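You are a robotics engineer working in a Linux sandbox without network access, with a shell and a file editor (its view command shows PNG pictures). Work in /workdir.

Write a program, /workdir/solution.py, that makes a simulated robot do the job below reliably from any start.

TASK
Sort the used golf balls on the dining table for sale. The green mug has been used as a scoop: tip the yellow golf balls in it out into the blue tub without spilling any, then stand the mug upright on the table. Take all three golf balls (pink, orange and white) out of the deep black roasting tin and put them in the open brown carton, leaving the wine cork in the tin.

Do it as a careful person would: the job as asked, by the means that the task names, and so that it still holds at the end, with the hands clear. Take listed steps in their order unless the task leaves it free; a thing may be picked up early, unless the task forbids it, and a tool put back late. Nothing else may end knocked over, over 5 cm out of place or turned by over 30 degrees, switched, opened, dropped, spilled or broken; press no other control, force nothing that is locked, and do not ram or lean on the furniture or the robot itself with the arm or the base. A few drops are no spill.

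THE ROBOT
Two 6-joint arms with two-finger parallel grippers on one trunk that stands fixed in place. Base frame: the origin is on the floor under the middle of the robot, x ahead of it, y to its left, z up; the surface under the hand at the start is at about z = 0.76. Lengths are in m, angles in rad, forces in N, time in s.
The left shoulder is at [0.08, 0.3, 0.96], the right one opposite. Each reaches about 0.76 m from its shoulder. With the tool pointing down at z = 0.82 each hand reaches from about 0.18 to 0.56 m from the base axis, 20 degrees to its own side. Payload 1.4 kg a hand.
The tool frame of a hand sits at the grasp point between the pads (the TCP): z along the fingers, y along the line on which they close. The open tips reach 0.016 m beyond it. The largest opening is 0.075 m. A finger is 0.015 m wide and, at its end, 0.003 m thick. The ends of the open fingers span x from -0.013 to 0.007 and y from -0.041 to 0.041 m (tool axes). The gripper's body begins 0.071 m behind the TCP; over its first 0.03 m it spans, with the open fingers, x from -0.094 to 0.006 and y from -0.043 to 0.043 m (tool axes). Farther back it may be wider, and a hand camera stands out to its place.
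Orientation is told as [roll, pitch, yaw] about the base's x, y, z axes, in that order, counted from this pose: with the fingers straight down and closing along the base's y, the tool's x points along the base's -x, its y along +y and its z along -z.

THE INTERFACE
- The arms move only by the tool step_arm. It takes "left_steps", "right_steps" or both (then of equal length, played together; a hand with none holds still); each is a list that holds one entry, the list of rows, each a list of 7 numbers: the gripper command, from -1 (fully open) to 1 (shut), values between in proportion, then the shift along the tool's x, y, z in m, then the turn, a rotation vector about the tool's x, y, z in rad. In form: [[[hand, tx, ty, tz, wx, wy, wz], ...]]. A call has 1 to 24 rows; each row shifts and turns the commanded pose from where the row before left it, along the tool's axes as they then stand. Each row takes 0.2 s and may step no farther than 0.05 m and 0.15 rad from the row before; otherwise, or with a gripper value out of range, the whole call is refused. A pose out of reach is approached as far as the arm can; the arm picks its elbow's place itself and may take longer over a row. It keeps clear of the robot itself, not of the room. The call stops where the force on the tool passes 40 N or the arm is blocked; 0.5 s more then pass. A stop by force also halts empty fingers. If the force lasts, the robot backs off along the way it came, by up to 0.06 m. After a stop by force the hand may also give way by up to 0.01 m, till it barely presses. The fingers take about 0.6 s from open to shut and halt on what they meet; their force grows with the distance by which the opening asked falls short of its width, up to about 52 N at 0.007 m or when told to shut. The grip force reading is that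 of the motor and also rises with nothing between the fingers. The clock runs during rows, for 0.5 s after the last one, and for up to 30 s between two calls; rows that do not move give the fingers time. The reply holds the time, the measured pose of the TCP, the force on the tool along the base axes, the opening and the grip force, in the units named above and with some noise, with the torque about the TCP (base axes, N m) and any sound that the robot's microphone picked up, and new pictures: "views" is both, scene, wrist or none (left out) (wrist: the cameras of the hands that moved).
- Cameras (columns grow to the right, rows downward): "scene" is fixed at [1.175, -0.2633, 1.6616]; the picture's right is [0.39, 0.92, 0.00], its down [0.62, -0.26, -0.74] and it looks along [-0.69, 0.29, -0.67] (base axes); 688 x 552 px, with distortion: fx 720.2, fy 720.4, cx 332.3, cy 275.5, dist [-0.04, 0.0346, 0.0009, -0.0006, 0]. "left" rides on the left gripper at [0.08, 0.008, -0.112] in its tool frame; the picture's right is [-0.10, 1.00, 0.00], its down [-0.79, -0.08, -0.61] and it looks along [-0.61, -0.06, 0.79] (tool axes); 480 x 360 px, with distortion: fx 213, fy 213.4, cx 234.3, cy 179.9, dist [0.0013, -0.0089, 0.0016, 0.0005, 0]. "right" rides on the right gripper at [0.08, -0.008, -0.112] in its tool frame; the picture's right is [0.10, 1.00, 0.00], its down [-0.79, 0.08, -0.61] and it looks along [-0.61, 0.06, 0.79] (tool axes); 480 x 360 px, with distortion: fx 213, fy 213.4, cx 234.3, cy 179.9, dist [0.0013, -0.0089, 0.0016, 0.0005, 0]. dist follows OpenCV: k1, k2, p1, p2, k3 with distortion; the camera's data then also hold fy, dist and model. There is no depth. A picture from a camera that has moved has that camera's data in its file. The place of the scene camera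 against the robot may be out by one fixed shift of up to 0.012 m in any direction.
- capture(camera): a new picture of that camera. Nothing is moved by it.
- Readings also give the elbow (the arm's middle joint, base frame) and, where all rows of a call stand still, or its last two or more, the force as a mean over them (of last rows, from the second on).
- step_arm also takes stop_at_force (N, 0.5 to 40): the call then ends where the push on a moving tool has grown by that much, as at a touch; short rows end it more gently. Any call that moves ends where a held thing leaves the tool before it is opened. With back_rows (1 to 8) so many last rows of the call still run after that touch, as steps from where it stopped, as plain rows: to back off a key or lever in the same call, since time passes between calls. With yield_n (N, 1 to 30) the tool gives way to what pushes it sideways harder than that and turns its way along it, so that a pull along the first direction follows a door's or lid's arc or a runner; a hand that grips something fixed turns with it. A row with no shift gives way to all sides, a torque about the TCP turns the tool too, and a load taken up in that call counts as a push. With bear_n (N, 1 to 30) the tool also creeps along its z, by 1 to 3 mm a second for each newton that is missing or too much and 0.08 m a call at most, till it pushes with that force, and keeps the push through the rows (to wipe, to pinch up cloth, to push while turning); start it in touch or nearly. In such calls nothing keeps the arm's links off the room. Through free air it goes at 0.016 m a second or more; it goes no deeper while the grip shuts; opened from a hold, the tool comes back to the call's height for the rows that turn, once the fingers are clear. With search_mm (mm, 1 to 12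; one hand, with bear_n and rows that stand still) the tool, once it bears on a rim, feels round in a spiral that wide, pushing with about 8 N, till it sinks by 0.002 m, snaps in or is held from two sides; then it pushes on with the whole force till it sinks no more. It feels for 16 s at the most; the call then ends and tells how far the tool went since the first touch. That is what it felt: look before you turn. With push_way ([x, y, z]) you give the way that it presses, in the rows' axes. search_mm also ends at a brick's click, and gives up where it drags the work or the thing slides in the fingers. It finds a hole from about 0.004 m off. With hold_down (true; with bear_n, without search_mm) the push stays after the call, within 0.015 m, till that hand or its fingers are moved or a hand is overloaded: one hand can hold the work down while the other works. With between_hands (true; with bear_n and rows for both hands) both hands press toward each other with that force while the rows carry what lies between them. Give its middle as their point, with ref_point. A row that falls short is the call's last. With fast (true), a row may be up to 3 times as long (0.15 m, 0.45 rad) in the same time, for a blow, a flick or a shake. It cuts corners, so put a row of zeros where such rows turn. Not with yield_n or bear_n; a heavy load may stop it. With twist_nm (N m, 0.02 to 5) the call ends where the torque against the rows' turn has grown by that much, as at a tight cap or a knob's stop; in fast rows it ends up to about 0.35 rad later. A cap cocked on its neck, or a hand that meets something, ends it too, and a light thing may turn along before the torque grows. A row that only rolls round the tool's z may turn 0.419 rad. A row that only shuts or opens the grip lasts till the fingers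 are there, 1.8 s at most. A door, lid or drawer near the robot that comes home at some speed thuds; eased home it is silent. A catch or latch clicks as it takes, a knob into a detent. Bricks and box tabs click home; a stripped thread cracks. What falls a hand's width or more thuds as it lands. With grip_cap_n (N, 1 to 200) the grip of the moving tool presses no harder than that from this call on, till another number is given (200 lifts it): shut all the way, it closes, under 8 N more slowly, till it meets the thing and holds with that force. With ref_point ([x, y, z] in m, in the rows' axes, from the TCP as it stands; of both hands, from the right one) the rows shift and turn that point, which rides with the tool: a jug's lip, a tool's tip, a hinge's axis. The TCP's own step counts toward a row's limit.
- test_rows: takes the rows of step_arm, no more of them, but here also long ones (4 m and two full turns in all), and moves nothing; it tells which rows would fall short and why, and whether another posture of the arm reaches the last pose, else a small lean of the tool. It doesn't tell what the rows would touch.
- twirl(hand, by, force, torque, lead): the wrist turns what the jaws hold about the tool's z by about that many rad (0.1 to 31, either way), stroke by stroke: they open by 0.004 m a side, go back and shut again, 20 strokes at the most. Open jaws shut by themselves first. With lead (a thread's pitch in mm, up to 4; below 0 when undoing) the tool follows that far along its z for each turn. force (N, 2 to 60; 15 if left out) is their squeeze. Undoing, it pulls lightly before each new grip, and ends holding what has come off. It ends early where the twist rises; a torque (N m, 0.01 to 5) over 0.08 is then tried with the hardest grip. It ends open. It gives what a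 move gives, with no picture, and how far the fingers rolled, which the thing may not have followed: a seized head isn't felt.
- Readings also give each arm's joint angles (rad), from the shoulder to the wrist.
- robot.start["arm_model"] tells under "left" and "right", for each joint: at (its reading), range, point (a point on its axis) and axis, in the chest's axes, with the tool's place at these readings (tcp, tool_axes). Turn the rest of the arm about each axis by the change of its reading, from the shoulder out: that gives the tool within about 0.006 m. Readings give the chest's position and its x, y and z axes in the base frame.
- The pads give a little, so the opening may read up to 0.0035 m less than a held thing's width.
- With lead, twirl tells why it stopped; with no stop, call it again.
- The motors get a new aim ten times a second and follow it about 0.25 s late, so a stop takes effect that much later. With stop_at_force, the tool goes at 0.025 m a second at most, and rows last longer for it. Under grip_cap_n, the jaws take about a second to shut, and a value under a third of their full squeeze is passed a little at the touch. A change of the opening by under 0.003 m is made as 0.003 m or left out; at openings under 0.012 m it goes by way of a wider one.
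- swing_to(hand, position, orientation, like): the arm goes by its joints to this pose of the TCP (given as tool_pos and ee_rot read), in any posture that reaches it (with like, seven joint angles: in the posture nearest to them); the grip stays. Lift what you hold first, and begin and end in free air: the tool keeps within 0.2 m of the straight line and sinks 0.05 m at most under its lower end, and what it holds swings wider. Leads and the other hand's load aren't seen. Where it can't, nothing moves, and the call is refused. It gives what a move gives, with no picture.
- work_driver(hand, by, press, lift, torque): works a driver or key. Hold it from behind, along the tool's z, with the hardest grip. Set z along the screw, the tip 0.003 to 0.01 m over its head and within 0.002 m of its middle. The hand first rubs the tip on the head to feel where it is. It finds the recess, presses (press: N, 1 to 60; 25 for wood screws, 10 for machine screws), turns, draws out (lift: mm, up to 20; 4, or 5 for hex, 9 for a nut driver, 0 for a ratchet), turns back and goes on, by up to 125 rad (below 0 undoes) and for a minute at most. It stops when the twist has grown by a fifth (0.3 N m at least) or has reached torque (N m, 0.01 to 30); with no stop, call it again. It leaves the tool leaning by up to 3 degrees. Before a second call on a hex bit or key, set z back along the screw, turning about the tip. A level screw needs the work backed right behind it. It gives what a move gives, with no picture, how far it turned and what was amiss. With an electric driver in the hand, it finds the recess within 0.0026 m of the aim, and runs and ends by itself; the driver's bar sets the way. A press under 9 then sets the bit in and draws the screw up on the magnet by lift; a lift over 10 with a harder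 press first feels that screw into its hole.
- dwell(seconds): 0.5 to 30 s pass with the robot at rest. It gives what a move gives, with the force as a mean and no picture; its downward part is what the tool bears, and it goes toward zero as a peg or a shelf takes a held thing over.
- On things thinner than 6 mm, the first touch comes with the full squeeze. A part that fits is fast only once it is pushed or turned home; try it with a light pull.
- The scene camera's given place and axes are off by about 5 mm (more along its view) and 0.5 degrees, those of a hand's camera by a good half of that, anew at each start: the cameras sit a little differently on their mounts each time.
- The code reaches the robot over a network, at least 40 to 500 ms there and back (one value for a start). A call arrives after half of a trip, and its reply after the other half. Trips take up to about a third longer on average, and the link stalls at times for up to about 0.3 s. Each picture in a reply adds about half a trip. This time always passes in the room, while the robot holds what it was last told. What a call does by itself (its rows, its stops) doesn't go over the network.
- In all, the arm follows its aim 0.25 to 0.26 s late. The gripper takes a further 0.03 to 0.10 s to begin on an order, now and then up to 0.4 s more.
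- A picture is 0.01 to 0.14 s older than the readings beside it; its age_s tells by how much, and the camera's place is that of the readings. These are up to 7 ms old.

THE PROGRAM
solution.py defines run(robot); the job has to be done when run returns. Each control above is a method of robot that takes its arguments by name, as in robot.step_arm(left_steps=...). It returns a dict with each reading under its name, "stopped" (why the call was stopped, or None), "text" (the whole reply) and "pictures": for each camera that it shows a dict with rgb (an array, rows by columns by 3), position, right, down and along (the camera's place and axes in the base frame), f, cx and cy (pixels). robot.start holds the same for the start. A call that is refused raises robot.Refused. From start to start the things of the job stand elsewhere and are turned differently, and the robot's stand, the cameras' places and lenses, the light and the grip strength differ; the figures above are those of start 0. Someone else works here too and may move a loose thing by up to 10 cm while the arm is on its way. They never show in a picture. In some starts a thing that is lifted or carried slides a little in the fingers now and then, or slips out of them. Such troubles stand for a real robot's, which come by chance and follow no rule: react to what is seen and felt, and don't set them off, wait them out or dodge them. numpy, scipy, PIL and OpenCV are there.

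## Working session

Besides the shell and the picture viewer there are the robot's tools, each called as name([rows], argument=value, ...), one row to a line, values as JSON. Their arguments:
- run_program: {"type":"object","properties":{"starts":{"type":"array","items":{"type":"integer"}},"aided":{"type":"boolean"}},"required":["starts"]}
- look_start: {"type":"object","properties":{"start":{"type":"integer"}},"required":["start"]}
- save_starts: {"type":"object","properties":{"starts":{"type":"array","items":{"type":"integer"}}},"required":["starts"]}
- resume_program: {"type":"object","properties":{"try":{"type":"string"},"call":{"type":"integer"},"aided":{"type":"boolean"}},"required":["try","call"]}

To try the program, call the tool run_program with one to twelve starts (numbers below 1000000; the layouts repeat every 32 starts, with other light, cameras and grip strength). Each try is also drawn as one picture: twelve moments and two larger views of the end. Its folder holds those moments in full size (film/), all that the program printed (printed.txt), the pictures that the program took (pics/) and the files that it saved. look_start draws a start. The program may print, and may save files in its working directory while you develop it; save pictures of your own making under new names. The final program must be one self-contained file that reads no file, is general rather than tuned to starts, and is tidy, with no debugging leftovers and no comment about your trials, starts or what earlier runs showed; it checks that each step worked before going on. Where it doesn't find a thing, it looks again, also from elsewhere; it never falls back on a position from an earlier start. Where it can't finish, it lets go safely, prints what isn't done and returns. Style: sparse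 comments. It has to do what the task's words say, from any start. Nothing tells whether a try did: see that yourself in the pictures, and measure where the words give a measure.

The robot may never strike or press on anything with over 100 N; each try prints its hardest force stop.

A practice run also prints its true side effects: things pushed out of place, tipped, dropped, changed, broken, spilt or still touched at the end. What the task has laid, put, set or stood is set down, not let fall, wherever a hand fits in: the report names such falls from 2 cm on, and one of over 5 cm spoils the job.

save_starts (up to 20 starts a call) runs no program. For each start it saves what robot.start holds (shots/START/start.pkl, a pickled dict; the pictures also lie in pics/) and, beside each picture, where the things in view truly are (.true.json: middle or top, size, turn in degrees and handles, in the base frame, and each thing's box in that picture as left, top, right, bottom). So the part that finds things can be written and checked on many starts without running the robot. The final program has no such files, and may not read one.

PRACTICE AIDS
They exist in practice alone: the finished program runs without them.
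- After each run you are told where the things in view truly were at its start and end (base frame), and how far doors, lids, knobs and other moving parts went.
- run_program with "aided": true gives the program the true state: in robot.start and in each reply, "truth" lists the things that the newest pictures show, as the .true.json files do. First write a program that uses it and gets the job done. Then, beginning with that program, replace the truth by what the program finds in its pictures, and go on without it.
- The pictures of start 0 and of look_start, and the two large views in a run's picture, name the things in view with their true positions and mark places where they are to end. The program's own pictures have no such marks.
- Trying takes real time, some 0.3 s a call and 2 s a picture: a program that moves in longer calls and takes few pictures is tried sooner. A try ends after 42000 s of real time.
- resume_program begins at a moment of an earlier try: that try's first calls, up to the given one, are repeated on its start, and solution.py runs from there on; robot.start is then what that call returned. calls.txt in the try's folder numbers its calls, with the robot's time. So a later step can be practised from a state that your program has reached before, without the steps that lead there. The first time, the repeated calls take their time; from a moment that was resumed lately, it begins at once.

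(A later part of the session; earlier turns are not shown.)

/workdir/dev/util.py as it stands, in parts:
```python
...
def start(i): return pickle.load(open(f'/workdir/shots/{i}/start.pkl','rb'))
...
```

```bash
cd /workdir/dev; cat p4_arm.py p5_plan.py
```

```text
# ---------------------------------------------------------------- arms

class Trouble(Exception):
    """A step did not work out."""


class Lost(Exception):
    """A thing is nowhere to be seen."""


class Arm:
    JOINTS = [0, 1, 3, 4, 5, 6]
    STIFFNESS = np.array([80.0, 80.0, 80.0, 10.0, 10.0, 10.0])  # N m per rad
    FRICTION = rad([0.15, 0.55, 0.5, 0.25, 0.25, 0.25])  # by how much a moving joint trails
    SPREAD = np.array([0.06] * 6 + [0.003] * 3 + [0.02] * 2)  # of the joints' zeros, the tool's and the base's places

    def __init__(self, robot, side):
        self.robot, self.side, self.sign = robot, side, 1 if side == "left" else -1
        model, chest = robot.start["arm_model"][side], np.array(robot.start["chest position"])
        self.q0 = np.array(model["at"])[self.JOINTS]
        self.low, self.high = np.array(model["range"])[self.JOINTS].T
        self.low[2] = 0.35  # the elbow stays bent
        self.points = np.array(model["point"])[self.JOINTS] + chest
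        self.axes = unit(np.array(model["axis"])[self.JOINTS])
        self.tool0 = Pose(model["tcp"] + chest, Rotation.from_matrix(np.array(model["tool_axes"]).T).as_matrix())
        self.errors, self.marks = np.zeros(11), []
        self.read(robot.start)
        self.aim, self.goal = self.reading, self.tool
        self.goal_q, self.sense, self.bias = self.q, np.zeros(6), np.zeros(6)
        self.load, self.load_at = 0.0, np.zeros(3)
        self.grip = -1.0

    def read(self, reply):
        turn = Rotation.from_euler("xyz", reply[self.side + "_ee_rot"]).as_matrix()
        self.reading = Pose(reply[self.side + "_tool_pos"], turn @ FINGERS_DOWN)
        self.q = np.array(reply[self.side + "_joint angles"])[self.JOINTS]
        self.tool = self.forward(self.q)[0] @ self.nominal(self.q)[0].inv() @ self.reading
        self.width = reply[self.side + "_grip_width"]
        self.reply = reply

    def nominal(self, q):
        """The tool's pose and the joints' points and axes, as the motors have them."""
        link, points, axes = Pose(np.zeros(3), np.eye(3)), [], []
        for point, axis, angle in zip(self.points, self.axes, q - self.q0):
            points.append(link @ point)
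            axes.append(link.R @ axis)
            turn = rot(axis * angle)
            link = link @ Pose(point - turn @ point, turn)
        return link @ self.tool0, np.array(points), np.array(axes)

    def forward(self, q, errors=None):
        """The same in the scene camera's frame, corrected by what has been learnt."""
        errors = self.errors if errors is None else errors
        tool, points, axes = self.nominal(q + errors[:6])
        shift = np.r_[errors[9:], 0.0]
        return Pose(tool @ errors[6:9] + shift, tool.R), points + shift, axes

    def learn(self, correction, around):
        """Calibrates the arm from a correction of its present pose, measured on things round a point."""
        known = around + np.vstack([ring(0.15, 0.0, 3), 0.1 * UP])
        self.marks.append((self.q, (correction @ self.forward(self.q)[0]).inv() @ known, known))

        def misses(errors):
            rows = [errors / self.SPREAD, (self.forward(self.q0, errors * (np.arange(11) < 9))[0].p - self.tool0.p) / 0.004]
            rows += [(self.forward(q, errors)[0] @ seen - known).ravel() / 0.003 for q, seen, known in self.marks]
            return np.concatenate(rows)

        self.errors = least_squares(misses, self.errors, x_scale=self.SPREAD, loss="soft_l1", f_scale=2).x
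        self.goal = self.forward(self.goal_q)[0]
        self.read(self.reply)

    def solve(self, pose, q=None, roughly=False):
        """The posture for a pose, or None; roughly, the tool may lean off by up to 0.3 rad to get there."""
        q, weight = self.q0 if q is None else q, 0.03 if roughly else 0.3
        for _ in range(30):
            tool, points, axes = self.forward(q)
            error = np.r_[pose.p - tool.p, weight * cv2.Rodrigues(pose.R @ tool.R.T)[0].ravel()]
            if np.linalg.norm(error) < 1e-4:
                return q
            J = np.vstack([np.cross(axes, tool.p - points).T, weight * axes.T])
            if roughly:
                pull = J.T @ error
                J = J * ~((q <= self.low) & (pull < 0) | (q >= self.high) & (pull > 0))
            step = np.linalg.solve(J.T @ J + 1e-4 * np.eye(6), J.T @ error)
            q = np.clip(q + step * min(1.0, 0.5 / np.abs(step).max()), self.low, self.high)
        length, angle = self.forward(q)[0].gap(pose)
        return q if roughly and length < 0.006 and angle < 0.3 else None

    def slacks(self, poses):
        """How far the joints stay from their ends along a path, in rad; -1 from where it is out of reach."""
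        q, slacks = None, np.full(len(poses), -1.0)
        for i, pose in enumerate(poses):
            q = self.solve(pose, q)
            if q is None:
                break
            slacks[i] = min((q - self.low).min(), (self.high - q).min())
        return slacks

    def reaches(self, poses, slack=0.12):
        return self.slacks(poses).min() >= slack

    def hulls(self):
        """Convex bodies round the links and the hand."""
        joints = self.forward(self.q)[1]
        cube = np.array([[x, y, z] for x in (-1, 1) for y in (-1, 1) for z in (-1, 1)]) * 0.04
        ends = [*joints[1:], self.tool @ [-0.044, 0, -0.08]]
        links = [np.vstack([a + cube, b + cube]) for a, b in zip(ends, ends[1:])]
        return [*links, self.tool @ hand_points(self.width)]

    def toward(self, point):
        return bearing(np.asarray(point) - self.points[0])

    def command_for(self, q):
        """The pose to ask for so that the soft joints, with their load and friction, come to q."""
        tool, points, axes = self.forward(q)
        sag = np.cross(axes, tool @ self.load_at - points) @ (-self.load * UP) / self.STIFFNESS
        return self.nominal(np.clip(q + self.FRICTION * self.sense + self.bias - sag, self.low, self.high))[0]

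    def send(self, aims, rest, **options):
        rows, last = [], self.aim
        for aim in aims:
            length, angle = last.gap(aim)
            n = int(max(np.ceil(length / 0.048), np.ceil(angle / 0.145), 1))
            for i in range(n):
                step = last.toward(aim, i / n).inv() @ last.toward(aim, (i + 1) / n)
                rows.append([float(v) for v in (self.grip, *step.p, *rotvec(step.R))])
            last = aim
        rows += [[self.grip] + [0.0] * 6] * rest
        for i in range(0, len(rows), 24):
            self.read(self.robot.step_arm(**{self.side + "_steps": [rows[i:i + 24]]}, **options))
            if self.reply["stopped"]:
                self.aim, self.goal = self.reading, self.tool
                self.goal_q, self.sense, self.bias = self.q, np.zeros(6), np.zeros(6)
                raise Trouble(f"the {self.side} arm was stopped: {self.reply['stopped']}")
        self.aim = last

    def move(self, *poses, pace=0.035, turn=0.11, rest=1, **options):
        """Goes through the poses in straight lines."""
        postures, last = [self.goal_q], self.goal
        for pose in poses:
            length, angle = last.gap(pose)
            n = int(max(np.ceil(length / pace), np.ceil(angle / turn), 1))
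            for i in range(1, n + 1):
                q = self.solve(last.toward(pose, i / n), postures[-1])
                postures.append(self.solve(last.toward(pose, i / n), postures[-1], True) if q is None else q)
                if postures[-1] is None:
                    raise Trouble(f"a pose is out of the {self.side} arm's reach")
            last = pose
        aims = []
        for before, q in zip(postures, postures[1:]):
            self.sense = np.clip(self.sense + (q - before) / 0.002, -1, 1)
            aims.append(self.command_for(q))
        self.goal, self.goal_q = last, postures[-1]
        self.send(aims, rest, **options)

    def trim(self, within=0.002, tries=3):
        """Corrects what the joints still trail behind the goal."""
        for _ in range(tries):
            length, angle = self.tool.gap(self.goal)
            reached = self.solve(self.tool, self.goal_q)
            if reached is None or (length < within and angle < 10 * within):
                break
            error = self.goal_q - reached
            error[np.abs(error) < 0.0015] = 0.0
            self.sense = np.where(error == 0, self.sense, np.sign(error))
            self.bias = np.clip(self.bias + 0.8 * error, -3 * self.FRICTION - 0.02, 3 * self.FRICTION + 0.02)
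            self.send([self.command_for(self.goal_q)], 1)

    def bear(self, load, at=None, rows=3):
        """Takes up or hands over a load, in N, without moving."""
        self.load_at = self.load_at if at is None else np.array(at, float)
        aims = []
        for self.load in np.linspace(self.load, load, rows + 1)[1:]:
            aims.append(self.command_for(self.goal_q))
        self.send(aims, 0)

    def set_jaws(self, opening, rest=3, **options):
        self.grip = float(np.clip(1 - 2 * opening / OPENING, -1, 1))
        self.send([], rest, **options)

    def holds_mug(self):
        return self.grip > 0.9 and 0.0025 < self.width < 0.015

    def holds_ball(self):
        return self.grip > 0.9 and 0.034 < self.width < 0.047

    def look(self, load=None):
        view = View(self.robot.capture(camera=self.side)["pictures"][self.side], self.reading, self.width)
        view = view.moved(self.tool @ self.reading.inv(), 0.015 if self.marks else 0.05)
        return view if load is None else view.without(self.tool @ load)


# ---------------------------------------------------------------- planning

def hand_points(opening):
    """Points on the fingers, the gripper's body, its camera and the wrist, in the tool frame."""
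    fingers = [(x, side * (opening / 2 + y), 0.016 - back)
               for back in np.linspace(0, 0.076, 11)
               for x in np.linspace(0.007, -0.013 - 1.07 * back, 3 + int(back / 0.012))
               for y in (0.0, 0.003 + 0.33 * back) for side in (-1, 1)]
    body = [(x, y, z) for x in np.linspace(-0.094, 0.006, 6) for y in np.linspace(-0.05, 0.05, 6) for z in (-0.065, -0.1)]
    camera = CAMERA + [(x, y, z) for x in (-0.014, 0.014) for y in (-0.022, 0, 0.022) for z in (-0.014, 0.014)]
    stalk = np.linspace(CAMERA, [-0.01, 0, -0.17], 6)
    wrist = np.vstack([ring(0.04, z, 8) for z in (-0.14, -0.2)]) + [-0.044, 0, 0]
    return np.vstack([fingers, body, camera, stalk, wrist])


class Obstacle:
    """A rounded rectangle drawn up from the table, filled or as a thin wall."""

    def __init__(self, box, pose, hollow=False):
        self.box, self.inverse, self.hollow = box, pose.inv(), hollow
        self.top = pose.p[2] + box[2]

    def outside(self, points):
        e = np.abs((self.inverse @ points)[..., :2]) - np.array(self.box[:2]) / 2 + self.box[3]
        return np.linalg.norm(np.maximum(e, 0), axis=-1) + np.minimum(e.max(-1), 0) - self.box[3]

    def across(self, points):
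        outside = self.outside(points)
        return np.maximum(np.abs(outside + 0.0015) - 0.0015 if self.hollow else outside, 0)


def post(p, radius, height):
    return Obstacle((2 * radius, 2 * radius, height, radius), standing(p[0], p[1], 0.0))


def gaps(obstacles, points):
    return np.min([np.hypot(o.across(points), np.maximum(points[..., 2] - o.top, 0)) for o in obstacles], axis=0)


def rise_needed(obstacles, floor, points, margin):
    """By how much the points must rise to clear everything by the margin; below zero if they may sink."""
    rise = floor + margin - points[:, 2].min()
    for o in obstacles:
        across = o.across(points)
        near = across < margin
        if near.any():
            rise = max(rise, (o.top + np.sqrt(margin ** 2 - across[near] ** 2) - points[near, 2]).max())
    return rise


def route(start, goal, body, obstacles, floor, margin):
    """The straight way between two poses, raised wherever the body needs it."""
    length, angle = start.gap(goal)
    path = [start.toward(goal, t) for t in np.linspace(0, 1, int(max(length / 0.03, angle / 0.11)) + 2)]
    heights = [pose.p[2] + max(rise_needed(obstacles, floor, pose @ body, margin), 0) for pose in path]
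    heights = ndimage.maximum_filter1d(heights, 3, mode="nearest")
    return [Pose([*pose.p[:2], z], pose.R) for pose, z in zip(path, heights)] + [goal]


def viewpoint(arm, target, distance, yaw=None, leans=(5, 15, 25, 35, 45, 55)):
    """A pose from which the hand's camera sees the target clear of the fingers, as steeply as the arm can."""
    yaw = arm.toward(target) if yaw is None else yaw
    for lean in rad(leans):
        for turn in rad([0, 15, -15]):
            R = hand_axes(yaw + turn, lean)
            pose = Pose(target - R @ (CAMERA + distance * unit(np.array([-0.3, 0, 1]))), R)
            if arm.reaches([pose], 0.15):
                return pose
    raise Trouble(f"the {arm.side} hand cannot look there")


def plan_ball(arm, spots, obstacles, opening, enough, axes=None):
    """The tool pose with the most room that has the ball at one of the spots, given with their costs."""
    hand = hand_points(opening) - BALL_IN_TOOL
    sight = np.linspace(0.2, 1, 20)[:, None] * (CAMERA - BALL_IN_TOOL)
    costs, places = map(np.array, zip(*spots))
    facing = arm.toward(places[0])
    ways = [(0.0, axes)] if axes is not None else [
        (0.002 * abs(turn) + 0.015 * (lean - 0.3) ** 2, hand_axes(facing + turn, lean))
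        for turn in rad(np.arange(-90, 91, 15)) for lean in rad([0, 10, 20, 30, 37, 44, 50])]
    options = []
    for awkward, R in ways:
        if arm.reaches([Pose(places.mean(0) - R @ BALL_IN_TOOL + dz * UP, R) for dz in (0.07, 0.0)], 0.01):
            points = hand @ R.T
            room = gaps(obstacles, places[:, None] + points[points[:, 2] < 0.1])
            blind = len(spots) == 1 and gaps(obstacles, places[0] + sight @ R.T).min() < 0.008
            total = costs + awkward + 0.004 * blind + 0.0002 * (room < 0.004).sum(1) - np.minimum(room.min(1), enough)
            options += [(cost, gap, Pose(place - R @ BALL_IN_TOOL, R)) for cost, gap, place in zip(total, room.min(1), places)]
    for _, gap, pose in sorted(options, key=lambda o: o[0])[:400]:
        if arm.reaches([pose.shifted(0.07 * UP), pose], 0.12 if axes is None else 0.02):
            return pose, gap
    raise Trouble(f"the {arm.side} hand cannot reach the spot")


def plan_put(arm, box, place, others, obstacles, filling, axes=None):
    """The pose at which to let a ball go in a box; while that is filling, at its far side, to leave room for more."""
    side = np.sign(heading(arm.toward(place.p)) @ place.R[:, 1])
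    seats = [place @ [end * (box[0] / 2 - 0.045), side * (box[1] / 2 - 0.031), 0] for end in (-1, 1)]
    spots = []
    for x, y, drop in itertools.product(np.linspace(-1, 1, 13) * (box[0] / 2 - 0.032),
                                        np.linspace(-1, 1, 7) * (box[1] / 2 - 0.031), (0.002, 0.008)):
        p = place @ [x, y, BALL_R + 0.002 + drop]
        room = min([Obstacle(box, place, True).across(p) - BALL_R, *[apart(p, q) - 2 * BALL_R + 0.004 for q in others]])
        spots.append((0.3 * drop - 1.5 * min(room, 0.006) + 0.8 * filling * min(apart(p, seat) for seat in seats), p))
    obstacles = obstacles + [post(p, 0.012, 2 * BALL_R) for p in others]
    return plan_ball(arm, sorted(spots, key=lambda s: s[0])[:50], obstacles, RELEASE, 0.008, axes)[0]


def rim_grip(side):
    """The tool's pose in the mug's frame with one finger inside the wall and one outside, side from the handle."""
    return Pose((MUG_R - 0.0035) * heading(side) + PINCH_Z * UP, hand_axes(side + np.pi / 2, rad(47)))


def plan_grip(arm, mug, shunned, obstacles):
    """The grip that keeps off the shunned sides and leaves the handle out of the way of the pour."""
    options = []
    for side in rad(np.arange(50, 311, 10)):
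        poses = [(mug @ rim_grip(side)).shifted(dz * UP) for dz in (0.08, 0.0)]
        if arm.reaches(poses):
            room = min(gaps(obstacles, poses[1] @ hand_points(PINCH_OPENING)).min(), 0.015)
            crowding = sum(max(rad(65) - abs(wrap(side - other)), 0) for other in shunned)
            options.append((5 * crowding + abs(side - rad(140)) - 300 * room, side))
    if not options:
        raise Trouble("the mug is out of reach")
    return rim_grip(min(options)[1])


def pouring_pose(aim, way, spout, tilt, short):
    """The mug tilted toward the heading way, over the spot of its rim that lies spout from the handle's opposite."""
    R = rot(tilt * heading(way + np.pi / 2)) @ about_z(way - spout + np.pi)
    lip = np.array([-MUG_R * np.cos(spout), -MUG_R * np.sin(spout), MUG_H])
    return Pose(aim - short * heading(way) - R @ lip, R)


def pour_poses(arm, tub, manner, held, obstacles, margin=0.012):
    """The mug's poses through a pour, each as low as the mug and the hand may go."""
    swing, skew, nearer = manner
    facing = arm.toward(tub.p)
    aim, spout = tub.p - nearer * heading(facing), bearing(held.inv().p) - skew
    body = np.vstack([mug_points(), held.inv() @ hand_points(0.009)])
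    poses = [pouring_pose(aim, facing + rad(60) + swing * min(tilt / 68, 1), spout, rad(tilt), short) for tilt, short in POUR]
    return [pose.shifted(UP * rise_needed(obstacles, tub.p[2] + 0.008, pose @ body, margin)) for pose in poses]


def plan_pour(arm, tub, held, obstacles):
    """The manner in which the arm can pour from the least height.

    That is: how far the mug swings round the tub as it tilts, by how much the lip is off the grip's opposite,
    and how much nearer to the arm than the tub's middle it aims.
    """
    for nearer in (0.0, 0.012, 0.024):
        options = []
        for swing, skew in itertools.product(rad(np.arange(0, 61, 10)), rad([15, 25, 35, 45, 55])):
            poses = pour_poses(arm, tub, (swing, skew, nearer), held, obstacles)
            slacks = arm.slacks([pose @ held.inv() for pose in poses])
            if min(slacks[:-1]) > 0.2 - 6 * nearer:
                height = np.mean([pose.p[2] for pose in poses[6:9]])
                ease = 0.1 * min(*slacks[:-1], 0.3) + 0.008 * (slacks[-1] > 0.08)
                options.append((height - ease + 0.004 * swing + 0.01 * skew, swing, skew, nearer))
        if options:
            return min(options)[1:]
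    raise Trouble("the tub is out of reach")


def plan_stand(arm, spot, held, obstacles):
    """The free pose nearest to spot in which the mug can be let go."""
    body = np.vstack([held.inv() @ hand_points(PINCH_OPENING), mug_points()])
    shifts = sorted(itertools.product(np.arange(-3, 4) * 0.02, np.arange(-6, 5) * 0.02), key=lambda d: np.hypot(2 * d[0], d[1]))
    for shift, turn in itertools.product(shifts, rad([0, -20, 20, -40, 40])):
        pose = spot.shifted([*shift, 0]) @ standing(0, 0, turn, 0)
        if gaps(obstacles, pose @ body).min() > 0.008 and arm.reaches([pose.shifted(dz * UP) @ held.inv() for dz in (0.06, 0)], 0.05):
            return pose
    return spot
```

```bash
cd /workdir/dev; cat p6_task.py
```

```text
# ---------------------------------------------------------------- the job

FINDERS = {"mug": find_mug, "tub": find_tub, "carton": find_carton, "tin": find_tin}
BOXES = {"tub": TUB, "carton": CARTON, "tin": TIN}
HOMES = {"orange": "carton", "white": "carton", "pink": "carton", "yellow": "tub"}
SALE = ("orange", "white", "pink")


class Job:
    def __init__(self, robot):
        self.robot = robot
        self.left, self.right = Arm(robot, "left"), Arm(robot, "right")
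        self.places, self.cork = {}, None
        self.balls = {colour: [] for colour in HOMES}
        self.strangers = {colour: [] for colour in HOMES}  # lookalikes that are no part of the job
        self.held, self.held_width = None, 0.0  # the mug in the right tool's frame, and the opening with it
        self.mug_spot, self.pour_path, self.tipped = None, [], False
        self.blocked = []  # the sides of the mug at which a finger did not go in

    # ---- knowing where things are

    def overview(self, picture=None):
        view = View(picture or self.robot.capture(camera="scene")["pictures"]["scene"])
        view = view.without(*self.left.hulls(), *self.right.hulls())
        return view if self.held is None else view.without(self.right.tool @ self.held @ mug_points())

    def survey(self, view, names=FINDERS):
        """Notes the places of the things that a picture shows, and returns their names."""
        found = []
        for name in names:
            if name == "mug" and self.held is not None:
                continue
            old = self.places.get(name)
            sighting = old and best_of([fit_again(view, name, old)], 0.58, 0.4)
            if not sighting or sighting.met < 0.78:
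                other = FINDERS[name](view, old and old.p)
                sighting = other if other and (not sighting or other.met > sighting.met + 0.1) else sighting
            if sighting:
                self.places[name] = sighting.pose
                found.append(name)
        return found

    def holder(self, p):
        """The name of the vessel in which a point lies, or None."""
        if "mug" in self.places and self.held is None and apart(p, self.places["mug"].p) < MUG_R:
            return "mug"
        return next((n for n, box in BOXES.items() if n in self.places and Obstacle(box, self.places[n]).outside(p) < 0), None)

    def note_balls(self, view, box, colours=SALE):
        """Notes the balls in a box, and returns the colours that the picture shows."""
        place, found = self.places[box], []
        view = view.within(place @ outline(BOXES[box], BOXES[box][2], 0.002))
        for colour in colours:
            inside = [p for p in find_balls(view, colour, place.p) if self.holder(p) == box]
            if inside:
                self.balls[colour] = inside if colour == "yellow" else inside[:1]
                found.append(colour)
        return found

    def strays(self, view, colour, doubt=0.25):
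        """The balls of a colour that lie loose on the table and weren't there before."""
        return [p for p in find_balls(view, colour, doubt=doubt)
                if self.holder(p) is None and all(apart(p, q) > 0.045 for q in self.strangers[colour])]

    def calibrate(self, arm, target, distance, yaw=None):
        """Matches the hand's view of the things to the scene camera's."""
        self.travel(arm, viewpoint(arm, target, distance, yaw))
        close, far = arm.look(), self.overview()
        self.survey(far)
        shown = self.note_balls(far, "tin") if "tin" in self.places else []
        balls = [("ball", Pose(self.balls[colour][0], np.eye(3))) for colour in shown]
        correction, met = locate(close, [*self.places.items(), *balls])
        if met > 0.5:
            arm.learn(correction, target)
            close = close.moved(correction, 0.015)
        for colour, view in itertools.product(SALE if self.tipped else HOMES, (close, far)):
            self.strangers[colour] += self.strays(view, colour, 0.35)

    def obstacles(self, hollow=(), *but):
        """All that is known to stand on the table, but for the mug or balls at the given places."""
        found = [Obstacle(box, self.places[n], n in hollow) for n, box in BOXES.items() if n in self.places]
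        mug = self.places.get("mug")
        if mug and self.held is None and not any(mug is p for p in but):
            found += [post(mug.p, MUG_R, MUG_H), post(mug @ [MUG_R + 0.02, 0, 0], 0.02, MUG_H)]
        if self.cork is not None:
            found.append(post(self.cork, CORK_R, CORK_H))
        balls = [p for places in self.balls.values() for p in places if not any(p is q for q in but)]
        return found + [post(p, BALL_R, 2 * BALL_R + 0.003) for p in balls]

    def sweep(self, arm):
        return [np.array([0.5, arm.sign * y, TABLE]) for y in (0.3, 0.1, -0.1)]

    def inspect(self, arm, name, distance, load=None):
        """Looks at a thing from close by; where it isn't found there, looks for it from elsewhere."""
        sweep = self.sweep(arm)
        for _ in range(6):
            known = name in self.places
            target = self.places[name].p if known else sweep[0]
            self.travel(arm, viewpoint(arm, target + 0.04 * UP, distance if known else 0.36), load)
            view = arm.look(load)
            if self.survey(view, [name]):
                if known and apart(self.places[name].p, target) < 0.04:
                    return view
                continue
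            self.places.pop(name, None)
            self.survey(self.overview(), [name])
            if not known or (name in self.places and apart(self.places[name].p, target) < 0.02):
                sweep, distance = sweep[1:] + sweep[:1], distance + 0.04
        raise Lost(f"the {name} is not to be found")

    # ---- moving

    def travel(self, arm, goal, load=None, rest=2):
        """Takes the hand to a pose, over whatever stands on the table."""
        body = hand_points(arm.width) if load is None else np.vstack([hand_points(arm.width), load])
        floor = TABLE + (MUG_H if load is None else TUB[2])
        arm.move(*route(arm.goal, goal, body, self.obstacles(), floor, 0.02), rest=rest)

    def park(self, arm):
        spot = np.array([0.29, arm.sign * 0.4, 0.96])
        if np.linalg.norm(arm.goal.p - spot) > 0.03:
            self.travel(arm, Pose(spot, hand_axes(arm.toward(spot), 0.0)))

    # ---- the mug

    def take_mug(self, ball_side):
        arm, mug = self.right, self.places["mug"]
        grip = plan_grip(arm, mug, [ball_side, *self.blocked[-1:]], self.obstacles((), mug))
        above = grip.shifted(0.05 * UP)
        arm.set_jaws(PINCH_OPENING, 0)
        self.travel(arm, mug @ above, rest=1)
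        for _ in range(3):
            arm.trim()
            sighting = fit_standing(arm.look(), "mug", mug, 0.01)
            off, mug = apart(sighting.pose.p, mug.p), sighting.pose
            if sighting.met < 0.55 or off > 0.02:
                raise Trouble("the mug is not where it was")
            if off < 0.005:
                break
            arm.move(mug @ above, pace=0.012)
        self.places["mug"] = mug
        arm.move(mug @ grip.shifted(0.04 * UP), mug @ grip, pace=0.01)
        arm.trim(0.003, 1)
        held, met = mug_in_hand(arm.look(), grip.inv())
        if met < 0.6 or apart(held.inv().p, grip.p) > 0.012:
            raise Trouble("the mug is not where it was")
        if held.inv().p[2] > PINCH_Z + 0.009:
            self.blocked.append(bearing(grip.p))
            raise Trouble("the finger does not go into the mug")
        self.mug_spot = arm.tool @ held
        arm.set_jaws(0.0, 5, grip_cap_n=200)
        if not arm.holds_mug():
            raise Trouble("the mug's wall is not between the fingers")
        self.held = held
        arm.bear(4.0, held @ MUG_MIDDLE)
        arm.move(arm.goal.shifted(0.022 * UP), pace=0.006)

    def leave_mug(self):
        arm = self.right
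        self.held, self.pour_path, arm.load = None, [], 0.0
        arm.set_jaws(PINCH_OPENING, 4)
        arm.move(arm.goal.shifted(0.06 * UP), pace=0.012)

    def check_mug(self):
        """Measures how the mug sits in the hand."""
        arm = self.right
        if not arm.holds_mug():
            raise Trouble("the mug has left the hand")
        held, met = mug_in_hand(arm.look(), self.held)
        self.held_width = arm.width
        if met > 0.6:
            self.held, arm.load_at = held, held @ MUG_MIDDLE

    def check_tub(self):
        before = self.places["tub"]
        if "tub" not in self.survey(self.overview(), BOXES) or apart(self.places["tub"].p, before.p) > 0.025:
            raise Trouble("the tub is not where it was")

    def carry_mug(self, *poses, **options):
        self.right.move(*[pose @ self.held.inv() for pose in poses], **options)
        if abs(self.right.width - self.held_width) > 0.0008:
            self.check_mug()

    def carry_upright(self, goal):
        body = np.vstack([mug_points(), self.held.inv() @ hand_points(self.right.width)])
        self.carry_mug(*route(self.right.goal @ self.held, goal, body, self.obstacles(), TABLE + 0.008, 0.012), pace=0.02, turn=0.08)

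    def pour(self):
        arm = self.right

        def manner():
            return plan_pour(arm, self.places["tub"], self.held, self.obstacles(["tub"]))

        def path(how, margin):
            return pour_poses(arm, self.places["tub"], how, self.held, self.obstacles(["tub"]), margin)

        self.check_mug()
        self.carry_upright(path(manner(), 0.012)[0])
        self.check_tub()
        self.check_mug()
        if self.held.inv().p[2] > PINCH_Z + 0.014:
            raise Trouble("the mug has slid too far down")
        how = manner()
        self.pour_path = path(how, 0.016)
        self.carry_mug(*self.pour_path[:5], pace=0.015, turn=0.07)
        arm.trim(0.003, 2)
        self.check_mug()
        self.check_tub()
        self.pour_path, self.tipped = path(how, 0.014), True
        *slow, steep, steepest = self.pour_path[5:]
        for pose in slow:
            self.carry_mug(pose, pace=0.01, turn=0.03, rest=2)
        arm.load = 3.1
        ends = [steep, steepest] if arm.reaches([pose @ self.held.inv() for pose in self.pour_path], 0.05) else [steep]
        self.carry_mug(*ends, pace=0.01, turn=0.05, rest=5)

    def stand_mug(self):
        arm = self.right
        if self.pour_path:
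            upright = (arm.goal @ self.held).R[2, 2]
            back = [pose.shifted(0.006 * UP) for pose in self.pour_path[::-1] if pose.R[2, 2] > upright]
            self.carry_mug((arm.goal @ self.held).shifted(0.006 * UP), *back, pace=0.025, turn=0.1)
            self.pour_path = []
        self.survey(self.overview(), BOXES)
        self.check_mug()
        self.carry_upright(plan_stand(arm, self.mug_spot, self.held, self.obstacles()).shifted(0.018 * UP))
        self.check_mug()
        spot = plan_stand(arm, self.mug_spot, self.held, self.obstacles())
        arm.move(spot.shifted(0.005 * UP) @ self.held.inv(), pace=0.006)
        arm.bear(0.0)
        arm.move(spot.shifted(-0.002 * UP) @ self.held.inv(), pace=0.004)
        self.places["mug"] = standing(*spot.p[:2], spot.yaw)
        self.leave_mug()

    def free_mug_hand(self):
        arm = self.right
        for _ in range(3):
            try:
                if self.held is not None and arm.holds_mug():
                    self.stand_mug()
                elif arm.goal.p[2] < TABLE + 0.14 or self.held is not None:
                    self.leave_mug()
                return
            except Trouble as trouble:
                print(trouble)

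    def empty_mug(self):
        """Returns whether the mug stands empty."""
        arm = self.right
        self.calibrate(arm, np.array([0.52, -0.1, TABLE]), 0.42, 0.1)
        self.calibrate(arm, self.places["tub"].p + 0.04 * UP, 0.28)
        for tries_left in range(6, -1, -1):
            try:
                arm.set_jaws(OPENING, 0)
                ball_side = mug_contents(self.inspect(arm, "mug", 0.26), self.places["mug"])
                if self.tipped and ball_side is None:
                    return True
                if tries_left:
                    self.take_mug(ball_side or 0.0)
                    self.pour()
                    self.stand_mug()
            except Trouble as trouble:
                print(trouble)
                self.free_mug_hand()
                if self.held is None:
                    self.inspect(arm, "tub", 0.3)
        return False

    # ---- the balls

    def pick(self, arm, colour, ball):
        goal, _ = plan_ball(arm, [(0.0, ball)], self.obstacles(BOXES, ball), 0.066, 0.02)
        arm.set_jaws(0.066, 0)
        self.travel(arm, goal.shifted(0.07 * UP), rest=1)
        arm.trim()
        near = find_balls(arm.look(), colour, ball, 0.025)
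        if not near:
            raise Trouble(f"the {colour} ball is not where it was")
        for _ in range(2):
            arm.move(Pose(near[0] - goal.R @ BALL_IN_TOOL, goal.R), pace=0.02)
            arm.trim()
            near = find_balls(arm.look(), colour, near[0], 0.04)
            if not near or np.linalg.norm(near[0] - arm.tool @ BALL_IN_TOOL) < 0.005:
                break
        arm.set_jaws(0.0, 6, grip_cap_n=30)
        if arm.holds_ball():
            self.balls[colour] = [p for p in self.balls[colour] if p is not ball]
            arm.bear(0.45, BALL_IN_TOOL, 1)
            arm.move(arm.goal.shifted(0.02 * UP), pace=0.01)
        if not arm.holds_ball():
            raise Trouble(f"the {colour} ball is not in the hand")

    def put(self, arm, colour, box):
        load = ball_points(BALL_IN_TOOL)
        mates = [c for c in HOMES if HOMES[c] == box and (c != colour or c == "yellow")]

        def plan(axes=None):
            others = [p for c in HOMES for p in self.balls[c] if self.holder(p) == box]
            return plan_put(arm, BOXES[box], self.places[box], others, self.obstacles(BOXES, *others), len(others) < 2, axes)

        for _ in range(3):
            goal = plan()
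            self.travel(arm, goal.shifted(0.06 * UP), load, 1)
            arm.trim()
            view = arm.look(load)
            sighting = fit_again(view, box, self.places[box])
            if sighting.met > 0.55 and sighting.seen > 0.3 and apart(sighting.pose.p, self.places[box].p) < 0.025:
                self.places[box] = sighting.pose
                self.note_balls(view, box, mates)
                break
            self.note_balls(self.inspect(arm, box, 0.26, load), box, mates)
        goal = plan(goal.R)
        self.travel(arm, goal.shifted(0.05 * UP), load, 0)
        if not arm.holds_ball():
            raise Trouble(f"the {colour} ball has left the hand")
        arm.move(goal, pace=0.012)
        arm.trim(0.003, 1)
        self.balls[colour].append(goal @ BALL_IN_TOOL)
        self.leave_ball(arm)
        self.note_balls(arm.look(), box, {colour, *mates})

    def leave_ball(self, arm):
        arm.load = 0.0
        arm.set_jaws(max(arm.width, RELEASE), 4)
        arm.move(arm.goal.shifted(max(TABLE + 0.1 - arm.goal.p[2], 0.0) * UP), pace=0.02)

    def look_into(self, box, colours=SALE):
        """Looks for balls in a box from close by; those that aren't seen there are forgotten."""
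        arm = self.right if box in self.places and self.places[box].p[1] < -0.22 else self.left
        self.park(self.other(arm))
        view = self.inspect(arm, box, 0.34 if box == "tin" else 0.24)
        for colour in colours:
            self.balls[colour] = [p for p in self.balls[colour] if self.holder(p) != box]
        if box == "tin":
            self.cork = find_cork(view, self.places["tin"])
        return self.note_balls(view, box, colours)

    def other(self, arm):
        return self.right if arm is self.left else self.left

    def seek(self, colour):
        """The place of a ball that is not in the tin."""
        for box in ("carton", "tub", "tin"):
            if self.look_into(box, [colour]):
                return self.balls[colour][0]
        for arm in (self.left, self.right):
            self.park(self.other(arm))
            for target in self.sweep(arm)[::-1]:
                self.travel(arm, viewpoint(arm, target, 0.36))
                found = self.strays(arm.look(), colour)
                if found:
                    self.balls[colour] = [min(found, key=lambda p: apart(p, target))]
                    return self.balls[colour][0]
        raise Lost(f"the {colour} ball is not to be found")

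    def fetch(self, colour, ball):
        """Takes a ball to where it belongs."""
        box = HOMES[colour]
        arm = self.left if ball[1] > -0.12 else self.right
        self.park(self.other(arm))
        try:
            self.pick(arm, colour, ball)
            self.put(arm, colour, box)
        except Trouble as trouble:
            print(trouble)
            self.free_ball_hand(arm, colour, [box, self.holder(ball) or "tin"])

    def free_ball_hand(self, arm, colour, boxes):
        for box in [*boxes, None]:
            try:
                if not arm.holds_ball():
                    return self.leave_ball(arm)
                if box:
                    self.put(arm, colour, box)
            except Trouble as trouble:
                print(trouble)

    def move_balls(self):
        """Returns the colours that are not in the carton."""
        arm = self.left
        self.park(self.right)
        self.calibrate(arm, np.array([0.52, 0.1, TABLE]), 0.42, -0.1)
        self.calibrate(arm, self.places["carton"].p + 0.04 * UP, 0.28)
        tries = {colour: 5 for colour in SALE}
        for _ in range(20):
            to_do = [c for c in SALE if tries[c] and not any(self.holder(p) == "carton" for p in self.balls[c])]
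            if not to_do:
                there = self.look_into("carton")
                if all(c in there or not tries[c] for c in SALE):
                    return [c for c in SALE if c not in there]
                continue
            colour = to_do[0]
            tries[colour] -= 1
            try:
                ball = self.balls[colour][0] if colour in self.look_into("tin", to_do) else self.seek(colour)
                if self.holder(ball) != "carton":
                    self.fetch(colour, ball)
            except Lost as lost:
                print(lost)
                tries[colour] = 0
        return to_do

    def find_things(self):
        self.survey(self.overview(self.robot.start["pictures"]["scene"]))
        self.park(self.left)
        if len(self.places) < len(FINDERS):
            self.park(self.right)
            self.survey(self.overview())
        for name in FINDERS:
            if name not in self.places:
                arm = self.left if name == "tin" else self.right
                self.inspect(arm, name, 0.36)
                self.park(arm)

    def work(self, undone):
        self.find_things()
        if self.empty_mug():
            undone.remove("the mug is not standing empty")
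        missing = self.move_balls()
        undone.remove("the balls are not in the carton")
        undone += [f"the {colour} ball is not in the carton" for colour in missing]
        self.park(self.left)
        self.park(self.right)


def run(robot):
    undone = ["the mug is not standing empty", "the balls are not in the carton"]
    try:
        Job(robot).work(undone)
    except (Trouble, Lost, robot.Refused) as trouble:
        print(trouble)
    print("Not done: " + "; ".join(undone) if undone else "Done.")
```

```bash
cd /workdir/dev; cat build.sh devlog.py dv.py t27.py t28.py; cat mont.py; cat tm.py; ls /workdir/shots | tr '\n' ' '; ls /workdir
```

```text
#!/bin/bash
cd /workdir/dev
cat p[0-9]_*.py > lib.py
cat lib.py ${1:-} > ../solution.py


import pickle, traceback, time
np.set_printoptions(precision=4,suppress=True,linewidth=200)
class Spy:
    def __init__(s,robot):
        s.r=robot; s.t={}; s.start=robot.start; s.Refused=robot.Refused; s.log=[('start',{},robot.start)]; s.truth=robot.start.get('truth')
    def __getattr__(s,n):
        f=getattr(s.r,n)
        def call(**kw):
            t=time.time()
            try: o=f(**kw)
            except s.Refused as e:
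                s.log.append((n,kw,{'refused':str(e)})); raise
            s.log.append((n,kw,o)); s.t[n]=s.t.get(n,0)+time.time()-t
            if o.get('stopped'): print('   STOPPED',len(s.log)-1,o['stopped'])
            if o.get('heard'): print('   heard',len(s.log)-1,o['heard'])
            return o
        return call
    def dump(s): pickle.dump(s.log,open('log.pkl','wb'))
_run=run
def run(robot):
    spy=Spy(robot); t=time.time()
    try: _run(spy)
    except Exception: print(traceback.format_exc()[-700:])
    print('calls',len(spy.log),'real %.0f'%(time.time()-t),{k:round(v) for k,v in spy.t.items()})
    spy.dump()
import sys; sys.path.insert(0,'/workdir/dev')
import pickle, json
import lib
from lib import *
from mont import mont
np.set_printoptions(precision=4,suppress=True,linewidth=170)
def start(i): return pickle.load(open(f'/workdir/shots/{i}/start.pkl','rb'))
def true(i): return json.load(open(f'/workdir/shots/{i}/pics/000_scene.true.json'))['things']
def toolpose(o,k): return Pose(o[k+'_tool_pos'],Rotation.from_euler('xyz',o[k+'_ee_rot']).as_matrix()@FINGERS_DOWN)
def mkview(o,k): return View(o['pictures'][k]) if k=='scene' else View(o['pictures'][k],toolpose(o,k),o[k+'_grip_width'])
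def tpose(T,name):
    o=[t for t in T if t['name']==name][0]; y=rad(o['yaw']); c=np.array(o['centre'])
    if name=='mug': c=c-0.019*heading(y)
    if name=='roasting tin': y+=np.pi/2
    return standing(c[0],c[1],y)
def show(v,pts,s=3,pad=25,crop=True,hid=True):
    im=v.rgb[:,:,::-1].astype('uint8').copy()
    if hid: im[(v.hidden>0)&(cv2.erode(v.hidden,np.ones((3,3)))==0)]=(0,255,255)
    uv=v.project(pts); im=cv2.resize(im,None,fx=s,fy=s,interpolation=cv2.INTER_CUBIC)
    for u in np.clip(uv,-999,9999): cv2.circle(im,(int(round((u[0]+.5)*s-.5)),int(round((u[1]+.5)*s-.5))),1,(255,0,255),-1)
    if crop:
        a=(np.clip(uv.min(0)-pad,0,[v.w-30,v.h-30])*s).astype(int); b=(np.clip(uv.max(0)+pad,30,[v.w,v.h])*s).astype(int); im=im[a[1]:b[1],a[0]:b[0]]
    return im
class Fake:
    def __init__(s,st): s.start=st
def aims(log,side):
    A=Arm(Fake(log[0][2]),side); aim=A.aim; out=[]
    for i,(n,kw,o) in enumerate(log):
        if n=='step_arm' and side+'_steps' in kw:
            for r in kw[side+'_steps'][0]: aim=aim@Pose(r[1:4],rot(r[4:7]))
            A.read(o)
            if o['stopped']: aim=A.tool
            out.append((i,aim,A.tool,A.q.copy(),A.width,o))
    return A,out
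from rp import *
import glob
E=[]
for s in sorted(map(int,os.listdir('../shots'))):
    st=start(s); j=Job(Fake(st)); v=j.overview(st['pictures']['scene']); f=j.survey(v); T=true(s); out=[]
    for k in FINDERS:
        try: m=tpose(T,NAMES[k])
        except IndexError: continue
        if k not in f: out.append(k+' missing'); continue
        e=apart(j.places[k].p,m.p)*1e3; dy=np.degrees(wrap(j.places[k].yaw-m.yaw,2*np.pi if k=='mug' else np.pi/2))
        if k=='mug': E.append(dy)
        if e>24 or abs(dy)>8: out.append('%s %.0f %.0f'%(k,e,dy))
    if out: print(s,out)
print('mug yaw',np.mean(E),np.std(E))
out=[]
for f in sorted(glob.glob('/workdir/runs/01[01]*/log.pkl')):
    log=pickle.load(open(f,'rb')); V=[(i,v,T) for i,k,v,T in views(log) if k=='right' and i>0]
    i,v,T=V[2]; s=find_mug(v); c=s and mug_contents(v,s.pose)
    out.append('%s met %.2f %s'%(f.split('/')[3][9:],s.met if s else 0,c and round(np.degrees(c))))
print(' | '.join(out))
from rp import *
ims=[];labs=[]
for s in (400002,70001,70071,400072,900007,70106):
    st=start(s); j=Job(Fake(st)); v=j.overview(st['pictures']['scene']); t=find_tin(v)
    p=t.pose if t else tpose(true(s),'roasting tin'); t2=fit_again(v,'tin',tpose(true(s),'roasting tin'))
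    ims.append(show(v,box_edges(TIN)(v,p)[0],s=1,crop=False)); labs.append(f'{s} {t and round(t.met,2)} {t and round(t.seen,2)} true {t2.met:.2f} {t2.seen:.2f}')
mont(ims,'m.png',3,560,labs)
import sys,cv2,numpy as np
def mont(ims,out,cols=4,w=480,labels=None):
    h=int(w*0.75); T=[]
    for i,im in enumerate(ims):
        if isinstance(im,str): lab=im.split('/')[-1][:-4]; im=cv2.imread(im)
        else: lab=labels[i] if labels else str(i)
        s=min(w/im.shape[1],h/im.shape[0]); im=cv2.resize(im,None,fx=s,fy=s,interpolation=cv2.INTER_AREA if s<1 else cv2.INTER_CUBIC)
        c=np.zeros((h,w,3),np.uint8); c[:im.shape[0],:im.shape[1]]=im[:h,:w]
        cv2.putText(c,lab,(4,16),0,0.55,(0,0,255),2); T.append(c)
    while len(T)%cols: T.append(np.zeros((h,w,3),np.uint8))
    cv2.imwrite(out,np.vstack([np.hstack(T[i:i+cols]) for i in range(0,len(T),cols)]))
if __name__=='__main__':
    mont(sys.argv[3:],'/workdir/dev/m.png',int(sys.argv[1]),int(sys.argv[2]))
# compact timeline: mug poses, carton/tin/cork moves, stops, sounds, widths while holding
from dv import *
for d in sys.argv[1:]:
    log=pickle.load(open(f'/workdir/runs/{d}/log.pkl','rb')); last={}; out=[]; w={'left':None,'right':None}
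    for i,(n,kw,o) in enumerate(log):
        if 'refused' in o: out.append(f'{i} REFUSED'); continue
        if o.get('stopped'): out.append(f"{i} STOP {o['stopped'][:60]}")
        if o.get('heard'): out.append(f"{i} HEARD {o['heard']}")
        for s in w:
            if s+'_steps' in kw:
                shut=kw[s+'_steps'][0][-1][0]>.9; x=o[s+'_grip_width']
                if shut and (w[s] is None or abs(x-w[s])>.0006): out.append(f'{i} {s[0]}w {x*1e3:.1f}'); w[s]=x
                if not shut: w[s]=None
        if o.get('pictures') and 'truth' in o:
            for t in o['truth']:
                if t['name'] in('mug','clean-ball tub','sale carton','roasting tin','wine cork'):
                    v=np.r_[np.array(t['centre'])*1e3,t['yaw'],t['tilt']]
                    if t['name'] in last and np.abs(v-last[t['name']]).max()>2.5: out.append(f"{i} {t['name'].split()[-1]} {' '.join(str(int(a)) for a in v)}")
                    if t['name'] not in last or np.abs(v-last[t['name']]).max()>2.5: last[t['name']]=v
    print('##',d,' | '.join(out))
0 1 10 100 10004 1001 11 110109 113 12 1200 122210 13 13301 134311 14 146412 15 150 158513 16 17 170614 18 182715 19 194816 2 20 20005 2002 201 206917 21 219018 22 23 231119 24 243220 25 25402 255321 26 260 267422 27 279523 28 29 291624 3 30 30006 3003 303725 31 315826 327927 333 340028 352129 364230 37503 376331 388432 4 40 400002 400037 400072 404 412634 424735 436836 448937 461038 473139 477 485240 49604 5 5003 5038 5073 5108 5143 5178 5213 5248 550 6 61705 623 696 7 70001 70036 70071 70106 70141 73806 75 769 8 842 85907 9 900007 900042 915 98008 dev
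pics
runs
shots
solution.py
start0
```

```bash
cd /workdir/dev; cat rp.py; time python t27.py; cat > t29.py <<'E'
from rp import *
P=[]
for s in sorted(map(int,os.listdir('../shots'))):
    p=start(s)['pictures']['scene']; P.append([s,*p['position'],*p['along'],p['f'],*p['rgb'].shape[:2]])
P=np.array(P)
az=np.degrees(np.arctan2(P[:,2],P[:,1]-.5)); el=np.degrees(np.arcsin(-P[:,6]))
for i in np.argsort(az): print('%d:%.0f/%.0f/%.0f'%(P[i,0],az[i],el[i],P[i,7]),end=' ')
E
python t29.py
```

```text
# offline replay of a logged run with instrumented finders
from dv import *
import os; LOOSE=os.environ.get('LOOSE')
class Done(BaseException): pass
class Replay:
    class Refused(Exception): pass
    def __init__(s,log): s.log=log; s.i=0; s.start=log[0][2]; s.truth=s.start.get('truth')
    def __getattr__(s,n):
        def call(**kw):
            s.i+=1
            if s.i>=len(s.log): raise Done
            m,k,o=s.log[s.i]
            if LOOSE:
                if n!='capture': s.i-=1; j=s.i+1; 
                if n!='capture':
                    while j<len(s.log) and s.log[j][0]!='capture': j+=1
                    s.i=j-1
                    while s.log[j-1][0]=='capture': j-=1
                    return s.log[j-1][2]
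                while s.i<len(s.log) and s.log[s.i][0]!='capture': s.i+=1
                if s.i>=len(s.log): raise Done
                m,k,o=s.log[s.i]
            if m!=n or k.get('camera')!=kw.get('camera') or set(k)!=set(kw): print('diverged at',s.i,m,n); raise Done
            if 'refused' in o: raise s.Refused(o['refused'])
            if o.get('pictures') and 'truth' in o: s.truth=o['truth']
            return o
        return call
def load(d): return pickle.load(open(f'/workdir/runs/{d}/log.pkl','rb'))
def views(log):
    st={}
    for i,(n,kw,o) in enumerate(log):
        if 'left_tool_pos' in o: st=o
        for k,p in (o.get('pictures') or {}).items():
            yield i,k,(View(p) if k=='scene' else View(p,toolpose(st,k),st[k+'_grip_width'])),o.get('truth')
NAMES={'mug':'mug','tub':'clean-ball tub','carton':'sale carton','tin':'roasting tin'}
def terr(r,name,s):
    try: m=tpose(r.truth,NAMES[name]); return f"err {((s.pose.p-m.p)*1e3).round(0)} {np.degrees(wrap(s.pose.yaw-m.yaw,np.pi/2)):.1f}"
    except Exception: return f'at {s.pose.p.round(3)}'
def sight(r,name,s): return 'NONE' if s is None else f"{terr(r,name,s)} met {s.met:.2f} seen {s.seen:.2f} lean {np.degrees(s.lean).round(1)}"
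if __name__=='__main__':
  orig={k:getattr(lib,k) for k in dir(lib)}; F=dict(lib.FINDERS); LEARN=lib.Arm.learn
  for d in sys.argv[1:]:
    print('##',d); r=Replay(load(d)); depth=[0]
    def wrapf(f,show):
        def g(*a,**k):
            depth[0]+=1
            try: o=f(*a,**k)
            finally: depth[0]-=1
            if depth[0]==0 and not (k.get('doubt') or (isinstance(a[0],View) and a[0].tool is None and r.i and not os.environ.get('ALL'))): print(r.i,show(o,*a,**k))
            return o
        return g
    for name in F:
        lib.FINDERS[name]=wrapf(F[name],lambda o,*a,name=name,**k:f'{name} {sight(r,name,o)}'); setattr(lib,'find_'+name,lib.FINDERS[name])
    lib.fit_again=wrapf(orig['fit_again'],lambda o,v,e,*a,**k:'refit '+e+' '+sight(r,e.split()[0],o))
    lib.fit_standing=wrapf(orig['fit_standing'],lambda o,v,e,*a,**k:'fit '+e+' '+sight(r,e.split()[0],o))
    def berr(p):
        T=[np.array(t['centre']) for t in r.truth or [] if 'golf' in t['name']]
        return ((p-min(T,key=lambda c:np.linalg.norm(c-p)))*1e3).round(0) if T else p.round(3)
    lib.find_balls=wrapf(orig['find_balls'],lambda o,v,c,*a,**k:f'{c} '+' '.join(str(berr(p)) for p in o)+(f' in tool {((v.tool.inv()@o[0])*1e3).round(1)}' if o and v.tool is not None else ''))
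    lib.mug_in_hand=wrapf(orig['mug_in_hand'],lambda o,v,g:f'in hand met {o[1]:.2f} '+(f'd {((o[0].p-g.p)*1e3).round(1)} {np.degrees(rotvec(o[0].R@g.R.T)).round(1)}' if o[0] else ''))
    lib.plan_ball=wrapf(orig['plan_ball'],lambda o,*a,**k:f'plan {o[0].p.round(3)} yaw {np.degrees(wrap(o[0].yaw+np.pi)):.0f} lean {np.degrees(np.arccos(min(-o[0].R[2,2],1))):.0f} room {o[1]:.3f}' if o[0] else 'no plan')
    lib.locate=wrapf(orig['locate'],lambda o,v,t:f'locate met {o[1]:.2f} '+(f'{((o[0]@v.tool.p-v.tool.p)*1e3).round()} {np.degrees(rotvec(o[0].R)).round(1)}' if o[0] else ''))
    def learn(a,*pairs):
        LEARN(a,*pairs); print(r.i,a.side,'learn',np.degrees(a.errors[:6]).round(1),(a.errors[6:]*1e3).round(0),'res',[int(1e3*np.linalg.norm(a.forward(q)[0]@x-k,axis=1).max()) for q,x,k in a.marks])
    lib.Arm.learn=learn
    lib.find_cork=wrapf(orig['find_cork'],lambda o,*a:f"cork {o if o is None else [((o-t['centre'])*1e3).round() for t in r.truth or [] if 'cork' in t['name']]}")
    lib.mug_contents=wrapf(orig['mug_contents'],lambda o,*a:f'contents {o and np.degrees(o)}')
    try: lib.run(r)
    except Done: pass
    except lib.Trouble as e: print('Trouble',e)
8 ['carton missing']
12 ['carton missing']
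13 ['tin 27 -0']
16 ['carton 24 -0', 'tin 25 -0']
19 ['mug 28 1']
31 ['tin missing']
260 ['carton missing']
623 ['tub 25 -1', 'tin 30 -1']
842 ['tin missing']
915 ['tin missing']
1001 ['tub 461 -2']
5143 ['tin 25 -2']
5213 ['mug 14 -9']
13301 ['carton missing']
20005 ['tin missing']
25402 ['mug 25 -1', 'tub 26 -0', 'carton 24 -0', 'tin 29 -0']
30006 ['mug 32 0', 'tub 38 -3', 'carton 36 1', 'tin 41 0']
37503 ['tin missing']
49604 ['mug 25 0', 'tub 24 0', 'carton 27 1', 'tin 27 -0']
70001 ['tin missing']
70071 ['tin missing']
70106 ['mug 27 -2', 'tub 31 -2', 'carton 29 -0', 'tin 39 0']
98008 ['mug 25 1']
122210 ['tin missing']
158513 ['tub 365 -2']
194816 ['mug 29 -1', 'tub 31 -0', 'carton 31 -0', 'tin 37 1']
243220 ['tin missing']
291624 ['mug 25 -1', 'carton 26 -1']
315826 ['tub 423 4']
400002 ['tin 183 2']
400072 ['tin missing']
461038 ['tin missing']
900007 ['tin missing']
900042 ['tin missing']
mug yaw -0.2360792427839588 1.2285946542159059
12 met 0.93 70 | 21 met 0.89 70 | 26 met 0.95 70 | 29 met 0.94 70 | 31 met 0.93 60 | 8 met 0.89 60 | 101 met 0.94 70 | 102 met 0.93 60 | 105 met 0.95 70 | 107 met 0.85 50 | 109 met 0.94 70 | 110 met 0.95 70 | 112 met 0.92 70 | 113 met 0.95 70 | 114 met 0.95 70 | 97 met 0.90 70 | 98 met 0.94 60
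231119:-117/56/567 5213:-90/65/499 364230:-88/52/481 70106:-86/48/665 623:-84/52/481 1:-82/56/645 25402:-82/41/492 75:-81/64/492 13:-79/45/674 8:-78/56/483 10004:-77/64/482 769:-75/50/653 12:-74/62/648 412634:-74/52/480 13301:-73/44/490 550:-71/54/480 5073:-70/55/656 260:-69/47/486 150:-68/65/478 15:-67/56/641 6:-65/33/720 2002:-65/52/491 2:-65/54/477 182715:-65/51/480 267422:-65/64/489 352129:-64/52/489 70141:-62/33/720 388432:-61/60/485 30006:-60/48/485 279523:-60/56/488 194816:-58/51/495 5003:-56/54/480 16:-56/57/491 11:-56/52/482 18:-54/39/720 7:-54/63/509 25:-54/44/720 1200:-53/60/496 201:-52/38/720 100:-52/38/720 30:-52/60/507 1001:-52/46/720 5038:-51/49/720 158513:-51/48/720 21:-48/42/720 27:-47/64/489 26:-47/51/720 3:-47/61/514 696:-46/45/720 49604:-45/62/520 22:-44/62/499 219018:-43/60/516 5108:-43/50/720 424735:-43/52/503 70036:-43/60/538 376331:-42/47/720 110109:-41/44/720 315826:-40/55/720 24:-39/48/720 29:-37/38/720 404:-37/59/548 473139:-37/60/562 85907:-37/51/720 5178:-34/37/720 400037:-34/48/720 303725:-34/54/720 134311:-33/52/720 40:-31/47/720 5143:-27/51/720 3003:-26/34/720 9:-25/54/720 327927:-25/41/720 448937:-25/43/720 73806:-23/39/720 20:-22/38/720 10:-21/51/720 0:-21/42/720 477:-21/39/720 485240:-18/54/720 17:-18/38/720 255321:-16/44/720 113:-16/50/720 170614:-16/50/720 5248:-16/51/720 28:-14/43/720 436836:-14/39/720 333:-14/41/720 340028:-3/43/719 291624:-2/43/720 70001:-0/35/720 146412:1/50/687 122210:10/47/687 243220:10/42/681 900042:10/42/720 842:11/42/682 31:11/33/719 4:11/51/700 900007:12/39/680 70071:15/41/670 37503:16/34/695 915:18/36/720 461038:21/41/658 20005:21/40/663 206917:22/54/677 400072:22/42/667 400002:24/40/661 5:25/49/672 98008:38/54/617 23:39/52/687 61705:44/47/660 19:47/38/713 14:60/61/568 
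real	2m3.849s
user	2m1.715s
sys	0m1.182s
```

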